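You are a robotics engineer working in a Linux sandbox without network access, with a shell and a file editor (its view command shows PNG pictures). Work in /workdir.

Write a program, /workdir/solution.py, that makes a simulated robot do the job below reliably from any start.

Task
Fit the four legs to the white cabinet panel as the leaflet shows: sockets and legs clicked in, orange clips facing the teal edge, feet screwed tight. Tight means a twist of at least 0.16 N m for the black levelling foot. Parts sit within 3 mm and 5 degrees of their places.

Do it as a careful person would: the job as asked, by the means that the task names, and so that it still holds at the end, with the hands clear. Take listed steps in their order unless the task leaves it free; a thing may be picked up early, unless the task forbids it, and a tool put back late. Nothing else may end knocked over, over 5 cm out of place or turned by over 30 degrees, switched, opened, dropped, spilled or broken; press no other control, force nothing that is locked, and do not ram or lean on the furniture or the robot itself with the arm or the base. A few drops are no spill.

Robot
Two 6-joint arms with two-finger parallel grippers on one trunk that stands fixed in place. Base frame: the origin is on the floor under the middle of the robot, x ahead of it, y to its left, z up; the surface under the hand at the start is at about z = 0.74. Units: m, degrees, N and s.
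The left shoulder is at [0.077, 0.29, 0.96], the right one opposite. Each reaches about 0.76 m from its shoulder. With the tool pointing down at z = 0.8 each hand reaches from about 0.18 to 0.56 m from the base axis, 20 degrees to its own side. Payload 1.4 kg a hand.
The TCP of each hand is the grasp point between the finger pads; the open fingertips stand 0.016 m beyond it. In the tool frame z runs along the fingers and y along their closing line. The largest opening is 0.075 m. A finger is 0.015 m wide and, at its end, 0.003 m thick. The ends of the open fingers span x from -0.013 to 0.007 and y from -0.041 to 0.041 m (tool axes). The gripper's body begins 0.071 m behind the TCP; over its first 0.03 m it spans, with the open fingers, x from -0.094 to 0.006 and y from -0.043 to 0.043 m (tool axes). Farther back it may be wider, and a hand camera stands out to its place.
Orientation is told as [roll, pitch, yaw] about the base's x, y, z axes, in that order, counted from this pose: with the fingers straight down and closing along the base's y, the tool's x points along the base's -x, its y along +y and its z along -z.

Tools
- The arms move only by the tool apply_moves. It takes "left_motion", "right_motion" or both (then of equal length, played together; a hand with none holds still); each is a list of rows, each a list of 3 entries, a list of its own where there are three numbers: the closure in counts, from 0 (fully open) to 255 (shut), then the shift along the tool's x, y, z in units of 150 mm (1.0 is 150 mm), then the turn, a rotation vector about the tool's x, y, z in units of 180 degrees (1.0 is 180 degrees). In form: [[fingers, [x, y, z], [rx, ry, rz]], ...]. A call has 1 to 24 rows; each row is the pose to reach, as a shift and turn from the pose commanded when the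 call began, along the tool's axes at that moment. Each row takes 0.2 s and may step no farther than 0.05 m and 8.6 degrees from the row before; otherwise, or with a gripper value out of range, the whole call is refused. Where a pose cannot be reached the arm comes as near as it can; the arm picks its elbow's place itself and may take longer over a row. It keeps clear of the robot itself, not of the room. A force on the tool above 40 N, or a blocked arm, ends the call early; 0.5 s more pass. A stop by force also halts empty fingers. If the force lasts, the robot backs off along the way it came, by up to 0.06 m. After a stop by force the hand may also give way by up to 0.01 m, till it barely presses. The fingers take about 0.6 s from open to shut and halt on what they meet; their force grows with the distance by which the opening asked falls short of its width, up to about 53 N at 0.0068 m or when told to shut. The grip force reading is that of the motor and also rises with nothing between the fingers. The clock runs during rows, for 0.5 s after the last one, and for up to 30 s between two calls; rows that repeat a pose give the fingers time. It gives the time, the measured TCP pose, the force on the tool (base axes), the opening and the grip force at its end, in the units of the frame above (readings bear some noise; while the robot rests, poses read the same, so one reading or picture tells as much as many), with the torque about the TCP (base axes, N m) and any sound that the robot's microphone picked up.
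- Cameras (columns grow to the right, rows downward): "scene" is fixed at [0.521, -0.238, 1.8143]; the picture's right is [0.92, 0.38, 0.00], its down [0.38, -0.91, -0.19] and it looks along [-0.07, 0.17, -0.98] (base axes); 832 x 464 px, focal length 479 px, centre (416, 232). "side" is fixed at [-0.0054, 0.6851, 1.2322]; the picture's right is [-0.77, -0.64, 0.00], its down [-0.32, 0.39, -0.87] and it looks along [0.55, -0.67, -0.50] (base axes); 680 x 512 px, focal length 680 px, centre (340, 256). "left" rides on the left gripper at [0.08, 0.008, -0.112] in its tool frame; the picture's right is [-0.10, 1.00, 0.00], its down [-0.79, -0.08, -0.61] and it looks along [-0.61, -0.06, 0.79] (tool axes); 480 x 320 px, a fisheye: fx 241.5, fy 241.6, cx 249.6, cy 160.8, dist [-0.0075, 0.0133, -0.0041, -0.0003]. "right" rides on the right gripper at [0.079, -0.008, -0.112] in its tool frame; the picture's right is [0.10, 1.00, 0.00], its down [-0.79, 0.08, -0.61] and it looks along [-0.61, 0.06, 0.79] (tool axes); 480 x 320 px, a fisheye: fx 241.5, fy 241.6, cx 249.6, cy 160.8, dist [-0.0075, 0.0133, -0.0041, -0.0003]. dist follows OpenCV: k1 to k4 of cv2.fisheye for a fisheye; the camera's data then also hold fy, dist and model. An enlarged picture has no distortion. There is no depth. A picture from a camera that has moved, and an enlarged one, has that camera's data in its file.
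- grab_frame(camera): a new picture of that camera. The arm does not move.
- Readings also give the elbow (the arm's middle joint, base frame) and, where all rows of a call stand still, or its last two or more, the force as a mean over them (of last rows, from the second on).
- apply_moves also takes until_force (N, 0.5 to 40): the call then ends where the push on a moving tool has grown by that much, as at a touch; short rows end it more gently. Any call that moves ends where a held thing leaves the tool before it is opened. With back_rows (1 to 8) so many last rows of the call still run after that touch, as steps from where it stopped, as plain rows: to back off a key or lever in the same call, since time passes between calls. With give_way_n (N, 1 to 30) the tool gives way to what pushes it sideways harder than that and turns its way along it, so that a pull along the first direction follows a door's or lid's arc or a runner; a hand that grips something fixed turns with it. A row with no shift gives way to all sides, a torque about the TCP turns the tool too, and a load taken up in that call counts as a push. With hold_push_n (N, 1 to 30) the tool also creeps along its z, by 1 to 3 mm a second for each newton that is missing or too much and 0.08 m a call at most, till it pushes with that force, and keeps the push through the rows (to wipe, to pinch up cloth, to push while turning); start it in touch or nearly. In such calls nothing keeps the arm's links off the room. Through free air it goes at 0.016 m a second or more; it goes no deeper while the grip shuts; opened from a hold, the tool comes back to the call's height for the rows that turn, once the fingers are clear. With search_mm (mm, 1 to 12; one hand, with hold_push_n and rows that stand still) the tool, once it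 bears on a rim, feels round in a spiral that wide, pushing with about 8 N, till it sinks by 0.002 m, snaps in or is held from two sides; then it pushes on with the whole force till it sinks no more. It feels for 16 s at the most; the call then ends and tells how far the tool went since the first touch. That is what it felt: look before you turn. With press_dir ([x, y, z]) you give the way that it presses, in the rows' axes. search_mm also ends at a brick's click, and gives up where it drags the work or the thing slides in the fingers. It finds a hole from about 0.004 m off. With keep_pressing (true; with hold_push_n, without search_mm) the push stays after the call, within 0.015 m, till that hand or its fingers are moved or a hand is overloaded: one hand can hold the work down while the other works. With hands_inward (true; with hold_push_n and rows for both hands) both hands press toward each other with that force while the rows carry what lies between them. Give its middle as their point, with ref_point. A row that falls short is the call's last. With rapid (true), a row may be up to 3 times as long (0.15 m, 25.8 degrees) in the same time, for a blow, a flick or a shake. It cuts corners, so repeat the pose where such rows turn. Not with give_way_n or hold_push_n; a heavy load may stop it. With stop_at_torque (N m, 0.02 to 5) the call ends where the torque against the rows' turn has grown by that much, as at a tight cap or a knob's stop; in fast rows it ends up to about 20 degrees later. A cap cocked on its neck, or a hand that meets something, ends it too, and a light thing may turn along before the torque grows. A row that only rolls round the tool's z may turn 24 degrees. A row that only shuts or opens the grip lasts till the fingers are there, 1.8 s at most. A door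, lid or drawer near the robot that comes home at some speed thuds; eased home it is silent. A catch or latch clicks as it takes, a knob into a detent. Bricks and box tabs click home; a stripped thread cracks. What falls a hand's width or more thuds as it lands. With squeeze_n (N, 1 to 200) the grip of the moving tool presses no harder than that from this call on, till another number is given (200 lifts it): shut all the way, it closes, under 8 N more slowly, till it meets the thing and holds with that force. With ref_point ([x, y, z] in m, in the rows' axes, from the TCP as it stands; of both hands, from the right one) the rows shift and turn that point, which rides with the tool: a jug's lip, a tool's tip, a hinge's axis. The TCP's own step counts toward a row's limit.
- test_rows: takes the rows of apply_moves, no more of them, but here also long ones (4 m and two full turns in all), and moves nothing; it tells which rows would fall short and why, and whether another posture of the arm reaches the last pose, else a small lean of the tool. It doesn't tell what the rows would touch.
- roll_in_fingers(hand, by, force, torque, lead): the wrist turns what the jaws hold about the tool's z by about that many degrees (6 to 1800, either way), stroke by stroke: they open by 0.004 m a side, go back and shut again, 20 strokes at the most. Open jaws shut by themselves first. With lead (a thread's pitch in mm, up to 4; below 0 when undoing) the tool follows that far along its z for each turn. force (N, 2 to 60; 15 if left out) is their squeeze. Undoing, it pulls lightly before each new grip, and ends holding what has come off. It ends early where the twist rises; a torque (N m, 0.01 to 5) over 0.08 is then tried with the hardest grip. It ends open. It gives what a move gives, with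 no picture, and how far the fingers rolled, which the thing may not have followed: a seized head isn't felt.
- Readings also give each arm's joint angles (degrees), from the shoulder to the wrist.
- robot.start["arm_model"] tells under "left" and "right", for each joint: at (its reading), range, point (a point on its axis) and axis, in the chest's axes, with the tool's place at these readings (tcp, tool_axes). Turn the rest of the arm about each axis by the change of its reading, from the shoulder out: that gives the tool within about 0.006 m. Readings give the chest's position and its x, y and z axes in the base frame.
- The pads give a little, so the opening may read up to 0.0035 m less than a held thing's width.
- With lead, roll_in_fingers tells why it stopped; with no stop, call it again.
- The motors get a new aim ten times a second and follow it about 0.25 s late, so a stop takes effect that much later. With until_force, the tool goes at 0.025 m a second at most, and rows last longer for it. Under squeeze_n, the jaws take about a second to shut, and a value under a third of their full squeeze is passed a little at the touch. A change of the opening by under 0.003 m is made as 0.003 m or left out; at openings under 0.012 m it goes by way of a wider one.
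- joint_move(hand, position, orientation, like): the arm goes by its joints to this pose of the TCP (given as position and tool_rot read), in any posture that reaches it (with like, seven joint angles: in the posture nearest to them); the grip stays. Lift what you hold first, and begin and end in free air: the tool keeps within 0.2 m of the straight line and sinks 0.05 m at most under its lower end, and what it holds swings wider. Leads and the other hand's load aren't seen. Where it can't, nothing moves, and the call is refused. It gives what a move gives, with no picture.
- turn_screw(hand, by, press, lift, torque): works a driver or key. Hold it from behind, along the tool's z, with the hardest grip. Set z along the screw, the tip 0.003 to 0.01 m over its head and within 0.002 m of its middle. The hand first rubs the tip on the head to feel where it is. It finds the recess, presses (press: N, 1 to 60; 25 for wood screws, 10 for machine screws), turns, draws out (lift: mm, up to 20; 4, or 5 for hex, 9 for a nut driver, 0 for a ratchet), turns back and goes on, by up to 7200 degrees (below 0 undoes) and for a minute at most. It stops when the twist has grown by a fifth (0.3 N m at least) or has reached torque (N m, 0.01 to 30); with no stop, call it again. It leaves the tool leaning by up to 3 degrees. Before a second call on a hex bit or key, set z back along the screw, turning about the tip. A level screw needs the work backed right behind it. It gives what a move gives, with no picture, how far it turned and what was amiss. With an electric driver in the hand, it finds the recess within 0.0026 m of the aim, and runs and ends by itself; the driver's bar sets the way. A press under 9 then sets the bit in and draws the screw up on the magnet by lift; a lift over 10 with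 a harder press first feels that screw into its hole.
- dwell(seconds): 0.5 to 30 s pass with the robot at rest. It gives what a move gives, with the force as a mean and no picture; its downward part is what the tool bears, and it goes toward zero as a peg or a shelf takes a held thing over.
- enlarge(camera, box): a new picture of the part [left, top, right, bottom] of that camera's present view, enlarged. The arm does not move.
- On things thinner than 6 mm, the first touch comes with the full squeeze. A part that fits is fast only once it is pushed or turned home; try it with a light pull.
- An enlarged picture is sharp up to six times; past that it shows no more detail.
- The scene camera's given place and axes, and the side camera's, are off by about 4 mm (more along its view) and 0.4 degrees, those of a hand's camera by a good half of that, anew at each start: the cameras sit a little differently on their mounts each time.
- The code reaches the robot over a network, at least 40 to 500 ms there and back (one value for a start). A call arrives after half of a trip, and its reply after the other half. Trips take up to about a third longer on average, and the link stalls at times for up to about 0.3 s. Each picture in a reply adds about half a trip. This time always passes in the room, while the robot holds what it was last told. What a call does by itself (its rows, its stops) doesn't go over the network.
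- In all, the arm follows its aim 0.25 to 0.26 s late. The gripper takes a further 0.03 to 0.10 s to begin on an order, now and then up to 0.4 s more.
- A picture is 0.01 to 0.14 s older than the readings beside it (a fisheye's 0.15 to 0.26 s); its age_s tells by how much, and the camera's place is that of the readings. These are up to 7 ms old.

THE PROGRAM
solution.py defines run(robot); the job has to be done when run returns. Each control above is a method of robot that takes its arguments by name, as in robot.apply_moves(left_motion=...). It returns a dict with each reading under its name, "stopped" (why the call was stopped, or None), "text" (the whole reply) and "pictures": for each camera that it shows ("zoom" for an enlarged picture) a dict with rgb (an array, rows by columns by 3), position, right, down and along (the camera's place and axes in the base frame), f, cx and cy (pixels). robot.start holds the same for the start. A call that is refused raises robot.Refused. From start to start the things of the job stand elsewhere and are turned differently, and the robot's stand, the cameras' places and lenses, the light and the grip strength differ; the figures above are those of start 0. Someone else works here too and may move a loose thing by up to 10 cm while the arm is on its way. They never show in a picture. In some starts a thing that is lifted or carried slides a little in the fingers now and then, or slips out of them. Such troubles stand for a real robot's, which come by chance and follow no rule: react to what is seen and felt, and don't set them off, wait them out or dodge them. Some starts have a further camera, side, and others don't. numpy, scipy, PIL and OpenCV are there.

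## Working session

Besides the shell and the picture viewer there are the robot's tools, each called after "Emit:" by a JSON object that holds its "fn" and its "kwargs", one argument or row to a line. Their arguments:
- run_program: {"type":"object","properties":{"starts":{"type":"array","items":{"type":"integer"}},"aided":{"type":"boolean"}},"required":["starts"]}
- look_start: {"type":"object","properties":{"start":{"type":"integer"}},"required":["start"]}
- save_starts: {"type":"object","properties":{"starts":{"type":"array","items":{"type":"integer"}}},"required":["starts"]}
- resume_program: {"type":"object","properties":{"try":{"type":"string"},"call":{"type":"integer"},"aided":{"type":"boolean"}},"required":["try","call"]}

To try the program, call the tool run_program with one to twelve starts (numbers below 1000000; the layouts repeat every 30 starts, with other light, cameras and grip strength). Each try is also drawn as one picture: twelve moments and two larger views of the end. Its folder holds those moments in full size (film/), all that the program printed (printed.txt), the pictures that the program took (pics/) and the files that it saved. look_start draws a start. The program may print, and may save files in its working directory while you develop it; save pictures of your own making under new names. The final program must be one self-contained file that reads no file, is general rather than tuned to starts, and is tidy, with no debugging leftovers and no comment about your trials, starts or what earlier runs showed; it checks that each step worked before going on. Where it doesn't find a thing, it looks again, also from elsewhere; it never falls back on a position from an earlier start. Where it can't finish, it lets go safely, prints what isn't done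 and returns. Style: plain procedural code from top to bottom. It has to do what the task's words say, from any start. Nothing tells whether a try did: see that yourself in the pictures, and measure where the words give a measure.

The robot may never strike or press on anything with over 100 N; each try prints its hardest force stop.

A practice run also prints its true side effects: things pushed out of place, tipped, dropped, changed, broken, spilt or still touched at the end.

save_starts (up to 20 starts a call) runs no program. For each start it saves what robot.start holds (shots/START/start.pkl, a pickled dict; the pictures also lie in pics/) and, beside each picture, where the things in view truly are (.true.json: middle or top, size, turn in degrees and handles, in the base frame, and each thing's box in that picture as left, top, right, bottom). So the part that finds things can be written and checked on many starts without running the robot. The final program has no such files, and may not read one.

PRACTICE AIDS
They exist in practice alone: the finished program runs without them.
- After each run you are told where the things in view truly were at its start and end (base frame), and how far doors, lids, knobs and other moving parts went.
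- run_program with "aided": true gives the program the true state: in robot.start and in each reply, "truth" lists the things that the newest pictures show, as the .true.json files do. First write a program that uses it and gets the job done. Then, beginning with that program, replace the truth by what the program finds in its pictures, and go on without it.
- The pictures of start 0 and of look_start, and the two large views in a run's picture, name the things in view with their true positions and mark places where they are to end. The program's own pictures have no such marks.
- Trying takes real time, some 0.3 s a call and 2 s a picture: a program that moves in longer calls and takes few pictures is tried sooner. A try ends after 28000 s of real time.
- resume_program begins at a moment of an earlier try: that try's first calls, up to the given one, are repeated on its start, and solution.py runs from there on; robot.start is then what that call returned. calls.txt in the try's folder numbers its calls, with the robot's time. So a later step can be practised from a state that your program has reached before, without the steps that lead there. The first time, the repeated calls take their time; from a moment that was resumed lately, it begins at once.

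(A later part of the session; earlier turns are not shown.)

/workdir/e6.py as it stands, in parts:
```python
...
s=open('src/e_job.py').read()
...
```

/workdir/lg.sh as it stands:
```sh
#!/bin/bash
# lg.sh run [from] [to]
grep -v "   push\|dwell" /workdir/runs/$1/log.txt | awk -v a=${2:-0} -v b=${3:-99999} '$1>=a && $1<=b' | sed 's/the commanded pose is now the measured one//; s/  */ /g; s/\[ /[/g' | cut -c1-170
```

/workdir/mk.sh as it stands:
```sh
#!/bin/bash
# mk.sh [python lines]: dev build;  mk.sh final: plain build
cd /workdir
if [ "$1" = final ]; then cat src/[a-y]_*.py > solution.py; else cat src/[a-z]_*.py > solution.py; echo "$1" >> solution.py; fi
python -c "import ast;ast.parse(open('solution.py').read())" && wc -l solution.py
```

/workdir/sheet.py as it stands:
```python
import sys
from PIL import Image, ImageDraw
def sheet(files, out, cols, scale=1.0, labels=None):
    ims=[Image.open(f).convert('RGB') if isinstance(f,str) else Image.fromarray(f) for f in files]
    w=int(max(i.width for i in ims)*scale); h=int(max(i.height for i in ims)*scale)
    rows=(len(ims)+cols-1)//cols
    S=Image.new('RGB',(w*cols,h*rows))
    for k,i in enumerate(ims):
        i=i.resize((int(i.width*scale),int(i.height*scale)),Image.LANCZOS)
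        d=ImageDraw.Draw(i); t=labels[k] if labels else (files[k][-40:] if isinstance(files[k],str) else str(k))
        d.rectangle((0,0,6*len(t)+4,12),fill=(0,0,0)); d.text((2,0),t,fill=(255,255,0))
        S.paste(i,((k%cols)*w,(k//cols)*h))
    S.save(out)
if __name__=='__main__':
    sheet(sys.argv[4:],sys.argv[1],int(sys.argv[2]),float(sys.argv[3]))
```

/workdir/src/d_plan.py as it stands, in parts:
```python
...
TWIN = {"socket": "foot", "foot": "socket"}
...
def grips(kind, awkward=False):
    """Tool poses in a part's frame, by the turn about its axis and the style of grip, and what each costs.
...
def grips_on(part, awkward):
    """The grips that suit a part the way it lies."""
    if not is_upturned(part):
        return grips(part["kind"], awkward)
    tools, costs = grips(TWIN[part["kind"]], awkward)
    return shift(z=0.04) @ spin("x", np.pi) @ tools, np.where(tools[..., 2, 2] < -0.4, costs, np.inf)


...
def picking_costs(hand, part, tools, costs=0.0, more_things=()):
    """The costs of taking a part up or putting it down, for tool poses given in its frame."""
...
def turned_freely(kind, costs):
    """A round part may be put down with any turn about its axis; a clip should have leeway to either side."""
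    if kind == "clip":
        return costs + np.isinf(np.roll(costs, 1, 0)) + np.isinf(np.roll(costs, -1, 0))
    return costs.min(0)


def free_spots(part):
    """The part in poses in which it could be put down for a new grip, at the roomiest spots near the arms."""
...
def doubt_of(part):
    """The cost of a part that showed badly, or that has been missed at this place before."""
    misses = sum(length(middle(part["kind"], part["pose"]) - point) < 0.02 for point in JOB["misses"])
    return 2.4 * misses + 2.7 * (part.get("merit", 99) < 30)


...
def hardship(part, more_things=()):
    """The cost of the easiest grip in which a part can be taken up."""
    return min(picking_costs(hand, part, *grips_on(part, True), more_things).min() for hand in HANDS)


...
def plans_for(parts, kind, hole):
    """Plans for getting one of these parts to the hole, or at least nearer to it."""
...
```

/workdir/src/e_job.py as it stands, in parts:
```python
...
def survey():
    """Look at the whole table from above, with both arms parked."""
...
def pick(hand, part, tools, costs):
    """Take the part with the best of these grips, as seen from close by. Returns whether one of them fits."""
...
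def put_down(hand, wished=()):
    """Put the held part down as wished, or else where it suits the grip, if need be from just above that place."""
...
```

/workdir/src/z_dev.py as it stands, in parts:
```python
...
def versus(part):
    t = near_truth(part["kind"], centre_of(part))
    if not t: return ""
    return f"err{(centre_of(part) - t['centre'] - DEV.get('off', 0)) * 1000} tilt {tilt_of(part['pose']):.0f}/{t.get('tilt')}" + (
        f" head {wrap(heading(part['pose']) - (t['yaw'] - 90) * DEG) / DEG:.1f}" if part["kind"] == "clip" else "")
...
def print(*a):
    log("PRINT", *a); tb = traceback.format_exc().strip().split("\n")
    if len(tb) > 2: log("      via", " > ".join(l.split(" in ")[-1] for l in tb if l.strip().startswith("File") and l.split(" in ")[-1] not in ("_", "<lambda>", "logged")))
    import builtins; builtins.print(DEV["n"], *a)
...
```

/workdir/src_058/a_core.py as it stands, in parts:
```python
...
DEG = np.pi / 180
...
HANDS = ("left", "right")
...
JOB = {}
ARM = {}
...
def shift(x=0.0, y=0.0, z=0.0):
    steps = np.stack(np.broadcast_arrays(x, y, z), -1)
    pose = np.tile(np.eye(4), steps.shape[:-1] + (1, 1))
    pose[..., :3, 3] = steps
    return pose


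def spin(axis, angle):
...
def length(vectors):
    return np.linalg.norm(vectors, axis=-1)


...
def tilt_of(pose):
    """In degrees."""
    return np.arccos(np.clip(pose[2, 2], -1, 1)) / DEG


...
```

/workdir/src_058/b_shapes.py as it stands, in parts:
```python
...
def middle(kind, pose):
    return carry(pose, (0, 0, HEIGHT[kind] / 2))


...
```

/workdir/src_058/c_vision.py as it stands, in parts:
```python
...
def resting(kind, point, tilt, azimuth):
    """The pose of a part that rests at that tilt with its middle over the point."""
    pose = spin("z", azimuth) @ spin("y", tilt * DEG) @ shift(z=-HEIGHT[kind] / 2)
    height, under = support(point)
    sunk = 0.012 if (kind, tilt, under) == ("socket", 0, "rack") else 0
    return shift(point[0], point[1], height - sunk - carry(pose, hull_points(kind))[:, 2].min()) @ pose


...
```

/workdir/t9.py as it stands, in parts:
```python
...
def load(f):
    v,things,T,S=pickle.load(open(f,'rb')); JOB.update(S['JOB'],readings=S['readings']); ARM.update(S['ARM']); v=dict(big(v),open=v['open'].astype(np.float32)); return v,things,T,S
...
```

```bash
cd /workdir; cat t9.py offl.py | head -40; ls runs/060_start221 | head -30; cat t62.py; sed -n 1,119p src/z_dev.py | cut -c1-180
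```

```text
exec(open('/workdir/offl.py').read())
np.set_printoptions(precision=1)
def load(f):
    v,things,T,S=pickle.load(open(f,'rb')); JOB.update(S['JOB'],readings=S['readings']); ARM.update(S['ARM']); v=dict(big(v),open=v['open'].astype(np.float32)); return v,things,T,S
if __name__=='__main__':
  for f,hole,H in (('025_start0/z_0069',0,(530,75)),('025_start0/z_0111',0,(530,75)),('025_start0/z_0230',0,(530,75)),('025_start0/z_0268',1,(530,-135)),('020_start0/z_0145',2,(380,75)),('020_start0/z_0246',3,(380,-135))):
    v,things,T,S=load(f'runs/{f}_hole.pkl'); hand=[h for h in HANDS if ARM[h]['held']][0]
    part=held_part(hand); hide(v,[]); r=fit(v,'socket',part['pose'],(0.01,0.01,0.01,0.2,0.2,0.2),(0.003,0.002,0.001,0.001))
    t,_=true_of(T,part); true=np.array(t['centre'])*1000-(*H,758); c=middle('socket',r['pose']); ray=unit(c-v['pose'][:3,3])
    hide(v,[part]+JOB['loose']+JOB['fitted']); p=fit(v,'panel',things[-1]['pose'],(0.02,0.02,0.02,0.1,0.1,0.1),(0.003,0.002,0.001,0.001))
    h0=carry(things[-1]['pose'],HOLES[hole]); h1=carry(p['pose'],HOLES[hole])
    print(f,'ray',ray,'same pic vs hand pic',(c-middle('socket',part['pose']))*1000,'rel err',(c-h0)*1000-true,'free panel',(h1-h0)*1000, vector_of(p['pose']@inverse(JOB['panel']['pose']))[3:]/DEG)
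import pickle,glob,sys,time
from sheet import sheet
for f in sorted(glob.glob('/workdir/src/[a-y]_*.py')): exec(open(f).read())
np.set_printoptions(precision=4,suppress=True,linewidth=150)
def big(v): return dict({k:x for k,x in v.items() if k not in('grey','panel','clip','open')},rgb=v['rgb'].astype(np.float32))
def draw(view,things,im=None,col=(0,255,0),sc=1):
    im=np.ascontiguousarray(view['rgb'].astype(np.uint8)) if im is None else im
    for t in things:
        if t['kind'] in HEIGHT or t['kind']=='panel':
            for p in visible_edges(view,t['kind'],t['pose'],0.003)[1]*sc: cv2.circle(im,(int(p[0]),int(p[1])),0,col,-1)
            if t['kind']=='leg': p=project(view,carry(t['pose'],(0,0,0.085)))*sc; cv2.circle(im,(int(p[0]),int(p[1])),3,(255,0,0),-1)
        elif t['kind'] in BOXES:
            cv2.polylines(im,[(project(view,carry(t['pose'],top_corners(t['kind'])))*sc).astype(np.int32)],True,(0,255,255),1)
    return im
KIND={'socket':'black leg socket','leg':'grey cabinet leg','clip':'orange plinth clip','foot':'black levelling foot'}
def mosaic(D):
    whole=big(D['whole']); zoom=D['tiles'][0]['f']/whole['f']
    view = {"rgb": cv2.resize(whole["rgb"], None, fx=zoom, fy=zoom), "pose": whole["pose"], "f": whole["f"] * zoom, "centre": whole["centre"] * zoom, "hidden": []}
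    for t in D['tiles']: paste(view,big(t))
    return view
def true_of(T,part):
    c=middle(part['kind'],part['pose']) if part['kind']!='clip' else carry(part['pose'],(0.009,0,0.008))
    t=min([t for t in T if t['name'] in KIND.values()],key=lambda t:length(np.array(t['centre'])-c))
    return t,c-t['centre']
calls.txt
film
film.png
log.txt
pics
printed.txt
s_0487.pkl
s_0519.pkl
solution.py
z_0487_survey.jpg
z_0492_at.jpg
z_0492_at.pkl
z_0504_hand.jpg
z_0504_hand.pkl
z_0519_survey.jpg
from offl import *
np.set_printoptions(precision=3)
for f,kind in (('runs/058_start221/'+sorted(os.path.basename(x) for x in glob.glob('runs/058_start221/s_*'))[k],kd) for k,kd in ((1,'socket'),(11,'foot'))) if (os:=__import__('os')) else ():
    T,S=pickle.load(open(f,'rb')); JOB.update(S['JOB'],readings=S['readings']); ARM.update(S['ARM']); JOB['setbacks']=0
    for part in [p for p in JOB['loose'] if p['kind']==kind]:
        keep=part['pose']; part['pose']=resting(kind,middle(kind,keep),180,0); t0=time.time()
        plans=plans_for([part],kind,3); p=min(plans,key=lambda p:p['cost']) if plans else None
        print(f[-10:],kind,middle(kind,part['pose']),'hard',round(hardship(part),1),p and (p['hand'],round(p['cost'],1),'stroke' in p,'spot' in p and (round(tilt_of(p['spot']['pose'])),p['spot']['pose'][:2,3])),round(time.time()-t0),'s',flush=True)
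        part['pose']=keep


# ================================================================ development only
import pickle, time, os, traceback
from PIL import Image
DEV = {"n": 0, "truth": {}, "t0": time.time()}
NAMES = {'socket': 'black leg socket', 'leg': 'grey cabinet leg', 'clip': 'orange plinth clip', 'foot': 'black levelling foot', 'panel': 'white cabinet panel'}
np.set_printoptions(precision=1, suppress=True, linewidth=200)
def log(*a):
    open("log.txt", "a").write(f"{DEV['n']} " + " ".join(str(x) for x in a) + "\n")
def hook(name):
    def deco(f):
        old = globals()[name]
        globals()[name] = lambda *a, **k: f(old, *a, **k)
    return deco
@hook("ask")
def _(old, control, **k):
    r = old(control, **k); DEV["n"] += 1
    if control == "dwell" and k["seconds"] > 0.6: log("   dwell")
    if "truth" in r and r.get("pictures"): DEV["truth"] = r["truth"]
    extra = [f"{a}: {v}" for a, v in r.items() if not a.startswith(('left_', 'right_', 'chest', 'time', 'text', 'truth', 'pictures', 'stopped', 'stops', 'taken')) and 'joints allow
    if extra or r.get("stopped"): log("   !", r.get("stopped") or "", extra or "")
    return r
def near_truth(kind, point):
    T = [t for t in DEV["truth"] if t["name"] == NAMES[kind]]
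    return min(T, key=lambda t: length(np.array(t["centre"]) - point)) if T else None
def centre_of(part):
    return middle(part["kind"], part["pose"]) if part["kind"] != "clip" else carry(part["pose"], (0.009, 0, 0.008))
def versus(part):
    t = near_truth(part["kind"], centre_of(part))
    if not t: return ""
    return f"err{(centre_of(part) - t['centre'] - DEV.get('off', 0)) * 1000} tilt {tilt_of(part['pose']):.0f}/{t.get('tilt')}" + (
        f" head {wrap(heading(part['pose']) - (t['yaw'] - 90) * DEG) / DEG:.1f}" if part["kind"] == "clip" else "")
def keep(view, name, things):
    im = np.ascontiguousarray(view["rgb"].astype(np.uint8))
    if "open" in view: im[view["open"] < 0.5, 2] = 160
    for t in things:
        if t["kind"] in HEIGHT:
            for p in visible_edges(view, t["kind"], t["pose"], 0.002)[1]: cv2.circle(im, (int(p[0]), int(p[1])), 1, (0, 255, 0), -1)
    Image.fromarray(im).save(f"z_{DEV['n']:04d}_{name}.jpg", quality=88)
    if name != "survey":
        v = {k: x for k, x in view.items() if k not in ("grey", "panel", "clip")}; v["rgb"] = v["rgb"].astype(np.uint8); v["open"] = v["open"].astype(np.uint8)
        pickle.dump((v, things, DEV["truth"], state()), open(f"z_{DEV['n']:04d}_{name}.pkl", "wb"))
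def state():
    return {"JOB": {k: v for k, v in JOB.items() if k not in ("robot", "readings")}, "ARM": ARM, "off": DEV.get("off", 0), "n": DEV["n"],
            "readings": {k: v for k, v in JOB["readings"].items() if k not in ("pictures", "truth", "text")}}
@hook("hand_view")
def _(old, *a):
    DEV["view"] = old(*a)
    if DEV.get("calibrating"): DEV["calibrating"].append((dict(DEV["view"], rgb=DEV["view"]["rgb"].astype(np.uint8)), pickle.loads(pickle.dumps(state())), DEV["truth"]))
    return DEV["view"]
@hook("sharp_scene")
def _(old, *a):
    DEV["whole_truth"] = DEV["truth"]; DEV["view"] = old(*a); return DEV["view"]
@hook("fit")
def _(old, *a):
    r = old(*a); DEV.setdefault("fits", []).append(r); return r
@hook("survey")
def _(old):
    old(); DEV["truth"] = DEV["whole_truth"]; pickle.dump((DEV["truth"], state()), open(f"s_{DEV['n']:04d}.pkl", "wb"))
    t = near_truth("panel", 0)
    if t: DEV["off"] = (carry(JOB["panel"]["pose"], (0.003, 0, 0)) - t["centre"]) * (1, 1, 0)
    log("survey", "".join(sorted(p["kind"][0] for p in JOB["loose"])), "panel", JOB["panel"]["pose"][:2, 3] * 1000, round(heading(JOB["panel"]["pose"]) / DEG, 1), "off", DEV.get("o
    keep(DEV["view"], "survey", JOB["loose"] + JOB["fitted"] + [JOB["panel"]])
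@hook("solve_errors")
def _(old, hand, sights):
    r = old(hand, sights); DEV["cal"] = r; return r
@hook("calibrate")
def _(old, hand):
    DEV["calibrating"] = [hand]
    try: old(hand)
    finally: log("calibrate", hand, DEV.get("cal", 0) * 1000); pickle.dump(DEV.pop("calibrating"), open(f"cal_{DEV['n']:04d}.pkl", "wb"))
@hook("match")
def _(old, *a):
    DEV["match"] = old(*a); return DEV["match"]
@hook("look_at")
def _(old, hand, part):
    before = dict(part)
    try: old(hand, part)
    finally:
        m = DEV["match"]; log("  look_at", f"share {m['share']:.2f} found {m['outline']:.0f} moved", (centre_of(m) - centre_of(before)) * 1000, f"{np.arccos(np.clip(m['pose'][:3,2]
@hook("look_in_hand")
def _(old, hand, *a):
    before = held_part(hand); DEV["fits"] = []; r = old(hand, *a); m = min(DEV["fits"], key=lambda f: np.abs(f["pose"] - held_part(hand)["pose"]).sum()); R = tool_pose(hand)[:3, :3
    log("  in_hand", f"share {m['share']:.2f} found {m['outline']:.0f} moved", R.T @ (centre_of(m) - centre_of(before)) * 1000, R.T @ vector_of(m["pose"] @ inverse(before["pose"]))
    if len(DEV["fits"]) > 300:
        w = max(DEV["fits"][45:405], key=lambda f: f["merit"]); log("     wide", f"{w['share']:.2f} {w['outline']} m{w['merit']:.0f} swing {np.arccos(w['pose'][:3,2]@before['pose']
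    keep(DEV["view"], "hand", [m]); return r
@hook("look_at_hole")
def _(old, hand, hole, *a):
    DEV["fits"] = []
    try: return old(hand, hole, *a)
    finally:
        if len(DEV["fits"]) > 1 and DEV["fits"][1]["kind"] == "panel": log("  narrow", DEV["fits"].pop(0)["outline"])
        m = DEV["fits"][0]; d = carry(m["pose"], HOLES[hole]) - carry(JOB["panel"]["pose"], HOLES[hole])
        log("  at_hole", f"share {m['share']:.2f} found {m['outline']:.0f} moved", d * 1000, vector_of(m["pose"] @ inverse(JOB["panel"]["pose"]))[3:] / DEG,
            *[f"| {p['kind']} {p['share']:.2f} {p['outline']:.0f} top {(carry(inverse(m['pose']), carry(p['pose'], HEIGHT[p['kind']] * UP)) - HOLES[hole] - (SEAT[p['kind']] + HEIGH
        keep(DEV["view"], "hole", DEV["fits"][1:] + [m])
@hook("choose")
def _(old, kind, hole):
    p = old(kind, hole)
    if not p: return p
    log(" plan", p["hand"], f"{p['cost']:.1f}", middle(kind, p["part"]["pose"]) * 1000, f"tilt {tilt_of(p['part']['pose']):.0f}", f"drag {p['stroke'][:2]*1000} top {p['fingertip'] 
@hook("steer")
def _(old, hand, tool, *a):
    n = DEV["n"]; old(hand, tool, *a)
    if DEV.get("verbose"): log("    steer", DEV["n"] - n, (tool_pose(hand)[:3, 3] - tool[:3, 3]) * 1000, f"{apart(tool_pose(hand), tool)[1] / DEG:.1f}deg lag", (ARM[hand]["aim"] - 
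@hook("set_fingers")
def _(old, hand, gap):
    n = DEV["n"]; old(hand, gap)
    if gap == 0 and DEV["n"] > n and gap_of(hand) > 0.002 and not DEV.get("screwing"): log("  shut", gap_of(hand), f"tilt {np.arccos(-tool_pose(hand)[2,2])/DEG:.0f}")
@hook("enters")
def _(old, hand, tool):
    r = old(hand, tool); log("  enters", r, (tool_pose(hand)[:3, 3] - tool[:3, 3]) * 1000, f"tilt {np.arccos(-tool[2,2])/DEG:.0f}"); return r
@hook("sinks")
def _(old, hand, tool, snaps):
    r = old(hand, tool, snaps); log("  sinks", r, (tool_pose(hand)[:3, 3] - tool[:3, 3]) * 1000); return r
@hook("look_at_clip")
def _(old, hand, clip):
```

```bash
cd /workdir; cat > x_upturn.py <<'EOF'
def upturn_plan(kind, part):
    best = (np.inf,)
    points = [middle(kind, s["pose"]) for s in free_spots(dict(part, pose=np.eye(4))) if tilt_of(s["pose"]) < 1]
    tools, costs = grips(TWIN[kind], True); tools = shift(z=0.04 if kind == "socket" else 0.04) @ spin("x", np.pi) @ tools
    costs = np.where(tools[..., 2, 2] > 0.1, costs, np.inf)
    for hand in HANDS:
        picking = picking_costs(hand, part, tools, costs)
        log("  picking", hand, picking.min())
        if np.isinf(picking.min()): continue
        for point in points[:4]:
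            for above in (0, 0.01, 0.02):
                for tilt, az in [(180, 0)] + [(165, a) for a in range(0, 360, 60)]:
                    spot = {"kind": kind, "pose": shift(z=above) @ resting(kind, point, tilt, az * DEG)}
                    putting = turned_freely(kind, picking_costs(hand, spot, tools, np.where(np.isfinite(picking).any(0), 0, np.inf) + 0 * costs.clip(0, 1)))
                    c = (picking + putting).min() + 100 * above + (tilt < 180)
                    if c < best[0]: best = (c, hand, spot, putting)
    return best, tools, costs
def make_upturned(kind, near):
    JOB["setbacks"] = 0
    survey()
    part = min([p for p in JOB["loose"] if p["kind"] == kind], key=lambda p: length(middle(kind, p["pose"])[:2] - near))
    (c, hand, spot, putting), tools, costs = upturn_plan(kind, part)
    log("MAKE", kind, c, hand, spot["pose"][:3, 3] * 1000)
    pick(hand, part, tools, costs + putting); put_down(hand, [spot["pose"]]); near = middle(kind, spot["pose"])[:2]
    survey(); log("   now", [(p["kind"], round(tilt_of(p["pose"])), round(p["merit"]), versus(p)) for p in JOB["loose"] if length(middle(p["kind"], p["pose"])[:2] - near) < 0.06])
EOF
cat > t63.py <<'EOF'
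from offl import *
log=print
exec(open('x_upturn.py').read())
T,S=pickle.load(open('runs/060_start221/s_0519.pkl','rb')); JOB.update(S['JOB'],readings=S['readings']); ARM.update(S['ARM']); JOB['setbacks']=0
part=max([p for p in JOB['loose'] if p['kind']=='foot'],key=lambda p:tilt_of(p['pose']))
print(part['pose'])
b,tools,costs=upturn_plan('foot',part); print(b[:3])
for hand in HANDS:
    t,c=grips_on(dict(part,pose=spin('x',np.pi)),True); print(hand,np.isfinite(c).sum(),picking_costs(hand,part,t,c).min())
EOF
timeout 550 python t63.py
```

```text
[[-0.1915 -0.6532 -0.7326  0.4553]
 [ 0.156  -0.7571  0.6344  0.2887]
 [-0.969   0.0072  0.2469  0.7605]
 [ 0.      0.      0.      1.    ]]
  picking left 2.1296698781947865
  picking right inf
(np.float64(5.780457386179482), 'left', {'kind': 'foot', 'pose': array([[ 0.9659, -0.    , -0.2588,  0.4444],
       [-0.    , -1.    ,  0.    , -0.04  ],
       [-0.2588,  0.    , -0.9659,  0.798 ],
       [ 0.    ,  0.    ,  0.    ,  1.    ]])})
left 2304 inf
right 2304 inf
```

```bash
cd /workdir; sed -i 's/if tilt_of(s\["pose"\]) < 1\]$/if tilt_of(s["pose"]) < 1 and s["pose"][2, 3] < 0.75] + [middle(kind, part["pose"])]/; s/for point in points\[:4\]:/for point in points:/' x_upturn.py; timeout 550 python t63.py | tail -8
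./mk.sh "$(cat x_upturn.py)
DEV.update(resume='/workdir/runs/060_start221/s_0519.pkl')
def script():
    make_upturned('foot', (0.444,0.293))
    old = choose
    def only(kind, hole):
        if not DEV.get('marked'):
            DEV['marked'] = [middle('foot', p['pose']) for p in JOB['loose'] if length(middle('foot', p['pose'])[:2] - (0.288, 0.302)) < 0.02 or length(middle('foot', p['pose'])[:2] - (0.668, 0.281)) < 0.02 or p['pose'][1, 3] < -0.3]
            JOB['misses'].extend(DEV['marked'] * 20)
        return old(kind, hole)
    globals()['choose'] = only
    persist(fit_part, 'foot', fitting_order()[-4][1])
DEV['script'] = script"; tail -3 runs/060_start221/calls.txt
```

```text
  picking left 2.1296698781947865
  picking right inf
(np.float64(7.780457386179482), 'left', {'kind': 'foot', 'pose': array([[ 0.483 , -0.866 , -0.1294,  0.5622],
       [-0.8365, -0.5   ,  0.2241,  0.2962],
       [-0.2588,  0.    , -0.9659,  0.8   ],
       [ 0.    ,  0.    ,  0.    ,  1.    ]])})
left 2304 inf
right 2304 inf
2331 solution.py
517 1020.6 s enlarge
518 1021.1 s enlarge
519 1021.5 s enlarge
```

Emit:
{"fn": "resume_program", "kwargs": {
  "try": "060_start221",
  "call": 519,
  "aided": true
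}}

```text
start 221: the program ran to its end; ended at 1534 s after 215 calls; force stops 0; side effects: none; picture: runs/061_start221/film.png
truly, at the start (base frame, m): white cabinet panel middle [0.452, -0.03, 0.749], turned -90.0 degrees; orange plinth clip middle [0.58, 0.308, 0.748], turned -58.0 degrees; orange plinth clip middle [0.607, -0.302, 0.748], turned 159.0 degrees; black leg socket middle [0.44, 0.187, 0.764], turned -90.0 degrees; grey cabinet leg middle [0.467, 0.285, 0.756], turned 163.0 degrees; black levelling foot middle [0.288, 0.302, 0.757], turned 66.0 degrees; black leg socket middle [0.278, -0.204, 0.76], turned -26.0 degrees; grey cabinet leg middle [0.246, -0.313, 0.756], turned -55.0 degrees; black levelling foot middle [0.287, -0.057, 0.757], turned 91.0 degrees; black leg socket middle [0.53, 0.187, 0.764], turned -90.0 degrees; grey cabinet leg middle [0.283, 0.179, 0.756], turned 147.0 degrees; black levelling foot middle [0.668, 0.281, 0.757], turned 167.0 degrees; black leg socket middle [0.564, -0.383, 0.76], turned -81.0 degrees; grey cabinet leg middle [0.456, -0.389, 0.756], turned -126.0 degrees; black levelling foot middle [0.388, -0.348, 0.757], turned -87.0 degrees; bar handle middle [0.401, -0.517, 0.894], turned -91.0 degrees
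truly, at the end (base frame, m): white cabinet panel middle [0.447, -0.027, 0.749], turned -92.0 degrees; orange plinth clip middle [0.368, 0.079, 0.794], turned -90.0 degrees; orange plinth clip middle [0.363, -0.131, 0.794], turned -90.0 degrees; black leg socket middle [0.377, 0.08, 0.766], turned -172.0 degrees; grey cabinet leg middle [0.527, 0.076, 0.813], turned -143.0 degrees; black levelling foot middle [0.288, 0.302, 0.757], turned 66.0 degrees; black leg socket middle [0.522, -0.134, 0.766], turned 110.0 degrees; grey cabinet leg middle [0.372, -0.13, 0.813], turned -102.0 degrees; black levelling foot middle [0.507, 0.312, 0.757], turned 30.0 degrees; black leg socket middle [0.527, 0.076, 0.766], turned -37.0 degrees; grey cabinet leg middle [0.378, 0.08, 0.813], turned 95.0 degrees; black levelling foot middle [0.527, 0.076, 0.859], turned 136.0 degrees; black leg socket middle [0.372, -0.13, 0.766], turned -21.0 degrees; grey cabinet leg middle [0.522, -0.134, 0.813], turned 134.0 degrees; black levelling foot middle [0.378, -0.342, 0.757], turned -89.0 degrees; socket rack middle [0.486, 0.187, 0.748], turned -90.0 degrees
```

```bash
cd /workdir; ./lg.sh 061_start221 | head -70
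```

```text
524 survey ffff panel [451.5 -24.2] -179.9 off [-2.5 5.8 0. ]
524 picking left 2.019875059969541
524 picking right inf
524 MAKE foot 7.736763650171057 left [562.2 296.2 800. ]
528 look_at share 0.89 found 121 moved [-0.7 -0.2 3.1] 1deg err[0.7 0.5 1.8] tilt 76/76
532 shut 0.0419 tilt 29
537 in_hand share 0.90 found 89 moved [0.3 -0.9 0.3] [0. 0. -0.] err[-1.8 4. 2.2] tilt 164/163
548 survey ffff panel [451.5 -24.2] -179.9 off [-2.5 5.8 0. ]
548 now [('foot', 64, 56, 'err[-0.9 -0.7 6.9] tilt 64/180')]
553 survey ffff panel [451.5 -24.2] -179.9 off [-2.5 5.8 0. ]
553 STEP ('foot', 0) t 712
553 plan left 0.7 [555.5 308.1 763.9] tilt 65 
557 look_at share 0.85 found 127 moved [1.8 -0.2 -4.4] 113deg err[0.8 -1. 2.5] tilt 178/180
557 plan left 10.0 [557.3 307.9 759.5] tilt 178 drag [-53.9 10.9] top True tool tilt 4
561 look_at share 0.84 found 100 moved [1.1 2.2 1.4] 1deg err[1.8 1.2 3.8] tilt 178/180
578 survey ffff panel [451.5 -24.2] -179.9 off [-2.5 5.8 0. ]
578 plan left 10.2 [665.7 286.8 757.7] tilt 0 drag [-49.9 -23.1] top True tool tilt 26
582 look_at share 0.99 found 96 moved [-0.4 0.7 -1.7] 0deg err[-0.2 0.6 -1. ] tilt 0/0
601 survey ffff panel [451.5 -24.2] -179.9 off [-2.5 5.8 0. ]
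601 plan left 0.6 [624.2 268. 757.5] tilt 0 
605 look_at share 0.98 found 122 moved [-0.4 0.7 -0.3] 0deg err[-0.6 0.8 0.3] tilt 0/0
609 shut 0.0549 tilt 30
612 in_hand share 0.88 found 77 moved [0.6 -0.9 0.3] [-0. 0.1 0. ] err[-0.1 -0.7 0.4] tilt 1/1
615 in_hand share 0.91 found 77 moved [0. 0.2 -0. ] [-0. 0.1 0. ] err[-1.5 -1. -0.7] tilt 0/1
616 at_hole share 1.00 found 68 moved [-1.7 -1.2 -0.2] [0.1 0.1 -0. ] | leg 0.76 148 top [0.8 -0.5 0.4] tilt 0.5
619 enters True [-1.2 1.8 -10.7] tilt 30
620 sinks True [-1.1 1.2 -0.7]
626 at_hole share 1.00 found 38 moved [-1.7 -1.2 -0.3] [-0. -0. 0.2] | foot 0.82 128 top [0.9 0.6 0.1] tilt 1.6
633 stroke 127 z 883.2 T 0.01 F [-3.9 1.7 2.4]
641 stroke 127 z 881.9 T 0.08 F [-3.6 1.1 1. ]
650 stroke 127 z 880.0 T 0.07 F [-2.4 0.3 1.8]
657 stroke 126 z 879.5 T 0.15 F [-10.6 1. 1.7]
668 stroke 126 z 877.5 T 0.01 F [-3. 0.6 2.4]
675 stroke 127 z 876.5 T 0.07 F [-1.4 0.6 2.3]
684 stroke 126 z 877.0 T 0.09 F [-2.6 0.4 2.2]
691 stroke 86 z 872.9 T 0.09 F [-0.8 0.1 2.7]
698 stroke 43 z 874.0 T 0.09 F [0.5 -0.2 4.1]
705 stroke 43 z 874.0 T 0.06 F [-0.1 0. 3.7]
712 ! stopped in row 9 (left hand): the torque grew by the amount asked; 
713 stroke 15 z 874.3 T 0.0 F [0.4 0.6 0.3]
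720 ! stopped in row 8 (left hand): the torque grew by the amount asked; 
721 stroke 11 z 874.1 T -0.06 F [-0.1 0.3 -0.5]
729 ! stopped in row 3 (left hand): the torque grew by the amount asked; 
730 stroke 1 z 871.8 T -0.09 F [-0.1 0.1 0. ]
734 turned 1085
734 END t 1339
```

```bash
cd /workdir; cat > t64.py <<'EOF'
from offl import *
np.set_printoptions(precision=3)
T,S=pickle.load(open('runs/061_start221/s_0578.pkl','rb')); JOB.update(S['JOB'],readings=S['readings']); ARM.update(S['ARM']); JOB['setbacks']=0
for p in JOB['loose']: print(p['kind'],middle(p['kind'],p['pose']),round(tilt_of(p['pose'])),round(p['merit']),doubt_of(p))
part=min(JOB['loose'],key=lambda p:length(middle('foot',p['pose'])[:2]-(0.505,0.318)))
for pose in (part['pose'],resting('foot',middle('foot',part['pose']),180,0)):
    part['pose']=pose; t0=time.time()
    print('hard',hardship(part))
    for p in sorted(plans_for([part],'foot',0),key=lambda p:p['cost'])[:5]:
        print(p['hand'],round(p['cost'],1),'stroke' in p,'spot' in p and (round(tilt_of(p['spot']['pose'])),p['spot']['pose'][:2,3]),round(time.time()-t0),'s',flush=True)
EOF
timeout 550 python t64.py
```

```text
foot [0.286 0.308 0.756] 0 52 48.0
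foot [ 0.376 -0.335  0.756] 0 58 48.0
foot [0.666 0.287 0.758] 0 62 48.0
foot [0.505 0.319 0.757] 178 41 0.0
hard 0.0
left 14.9 False (74, array([0.424, 0.   ])) 12 s
left 52.0 False (180, array([0.32, 0.2 ])) 12 s
left 52.0 False (180, array([0.5, 0.3])) 12 s
left 52.0 False (180, array([0.42, 0.3 ])) 12 s
left 52.0 False (180, array([0.5, 0.3])) 12 s
hard 0.0
left 13.8 False (74, array([ 0.404, -0.02 ])) 12 s
left 52.0 False (180, array([0.42, 0.3 ])) 12 s
left 52.0 False (180, array([0.5, 0.3])) 12 s
left 52.0 False (180, array([0.32, 0.2 ])) 12 s
left 52.0 False (180, array([0.5, 0.3])) 12 s
```

```bash
cd /workdir; ./mk.sh "DEV.update(resume='/workdir/runs/061_start221/s_0578.pkl')
def script():
    JOB['misses'] = []
    others = np.array([(0.286, 0.308), (0.376, -0.335), (0.666, 0.287)])
    old = plans_for
    globals()['plans_for'] = lambda parts, kind, hole: old([p for p in parts if length(others - middle('foot', p['pose'])[:2]).min() > 0.02], kind, hole)
    globals()['screw_tight'] = lambda foot: None
    persist(fit_part, 'foot', fitting_order()[-4][1])
DEV['script'] = script"; sed -n 576,580p runs/061_start221/calls.txt
```

```text
2303 solution.py
576 1155.1 s enlarge
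577 1155.5 s enlarge
578 1156.0 s enlarge
579 1188.0 s apply_moves
580 1189.8 s apply_moves
```

Emit:
{"fn": "resume_program", "kwargs": {
  "try": "061_start221",
  "call": 578,
  "aided": true
}}

```text
start 221: the program ran to its end; ended at 1344 s after 80 calls; force stops 0; side effects: none; picture: runs/062_start221/film.png
truly, at the start (base frame, m): white cabinet panel middle [0.452, -0.03, 0.749], turned -90.0 degrees; orange plinth clip middle [0.58, 0.308, 0.748], turned -58.0 degrees; orange plinth clip middle [0.607, -0.302, 0.748], turned 159.0 degrees; black leg socket middle [0.44, 0.187, 0.764], turned -90.0 degrees; grey cabinet leg middle [0.467, 0.285, 0.756], turned 163.0 degrees; black levelling foot middle [0.288, 0.302, 0.757], turned 66.0 degrees; black leg socket middle [0.278, -0.204, 0.76], turned -26.0 degrees; grey cabinet leg middle [0.246, -0.313, 0.756], turned -55.0 degrees; black levelling foot middle [0.287, -0.057, 0.757], turned 91.0 degrees; black leg socket middle [0.53, 0.187, 0.764], turned -90.0 degrees; grey cabinet leg middle [0.283, 0.179, 0.756], turned 147.0 degrees; black levelling foot middle [0.668, 0.281, 0.757], turned 167.0 degrees; black leg socket middle [0.564, -0.383, 0.76], turned -81.0 degrees; grey cabinet leg middle [0.456, -0.389, 0.756], turned -126.0 degrees; black levelling foot middle [0.388, -0.348, 0.757], turned -87.0 degrees; bar handle middle [0.401, -0.517, 0.894], turned -91.0 degrees
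truly, at the end (base frame, m): white cabinet panel middle [0.45, -0.031, 0.749], turned -90.0 degrees; orange plinth clip middle [0.369, 0.074, 0.794], turned -89.0 degrees; orange plinth clip middle [0.369, -0.136, 0.794], turned -89.0 degrees; black leg socket middle [0.378, 0.074, 0.766], turned -170.0 degrees; grey cabinet leg middle [0.528, 0.074, 0.813], turned -141.0 degrees; black levelling foot middle [0.288, 0.302, 0.757], turned 66.0 degrees; black leg socket middle [0.528, -0.136, 0.766], turned 112.0 degrees; grey cabinet leg middle [0.378, -0.136, 0.813], turned -100.0 degrees; black levelling foot middle [0.528, 0.074, 0.871], turned -53.0 degrees; black leg socket middle [0.528, 0.074, 0.766], turned -35.0 degrees; grey cabinet leg middle [0.378, 0.074, 0.813], turned 97.0 degrees; black levelling foot middle [0.668, 0.281, 0.757], turned 167.0 degrees; black leg socket middle [0.378, -0.136, 0.766], turned -19.0 degrees; grey cabinet leg middle [0.528, -0.136, 0.813], turned 136.0 degrees; black levelling foot middle [0.378, -0.342, 0.757], turned -89.0 degrees; socket rack middle [0.486, 0.187, 0.748], turned -90.0 degrees
```

```bash
cd /workdir; ./lg.sh $(ls runs | tail -1) | head -70
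```

```text
583 survey ffff panel [451.5 -24.2] -179.9 off [-2.5 5.8 0. ]
583 STEP ('foot', 0) t 69
583 plan left 14.9 [505.1 318.7 757.4] tilt 178 stage [423.7 0. ]
587 look_at share 0.91 found 103 moved [0.3 0.4 2.7] 1deg err[0.9 1.2 3.1] tilt 178/180
590 shut 0.0425 tilt 42
597 in_hand share 1.00 found 48 moved [1.4 -0.9 -1.9] [0. -0. 0.] err[-2. 0.4 4. ] tilt 179/178
607 plan left 9.0 [400. -20. 775.] tilt 180 stage [383.7 -20. ]
610 look_at share 0.91 found 103 moved [1.1 0.4 2. ] 2deg err[-1.4 0.5 2. ] tilt 178/180
614 shut 0.0423 tilt 46
620 in_hand share 0.64 found 56 moved [8.3 -2.1 -4.1] [-0. 0. -0.] err[-14.2 1.6 1.3] tilt 74/91
630 plan right 1.9 [400. -20. 782.9] tilt 74 
637 look_at share 0.91 found 189 moved [13.5 5.8 -0.5] 4deg err[2. 1. -1.7] tilt 77/76
641 shut 0.055 tilt 13
644 in_hand share 0.96 found 71 moved [1.6 0. -0.4] [0. -0. -0.] err[1.5 -0.8 0.3] tilt 76/75
647 in_hand share 0.86 found 71 moved [0.3 -0.1 -0.1] [0. -0. -0.] err[1.7 -1.8 -0.4] tilt 1/1
648 at_hole share 1.00 found 36 moved [2.2 -2. -0.3] [-0.2 -0.2 -0.1] | leg 0.94 120 top [-0.2 0.9 0.7] tilt 0.2
654 enters True [-1.1 -0.1 -12.4] tilt 67
655 sinks True [-0.4 -0.3 -1.9]
658 END t 292
```

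```bash
cd /workdir; awk 'length>120{print FILENAME": "FNR": "length}' src/[a-y]_*.py; rm -rf src_062; cp -r src src_062; ./mk.sh ''; df -h /workdir | tail -1; du -sh runs
```

```text
2295 solution.py
/dev/vda        252G   13G   69G  16% /
11G	runs
```

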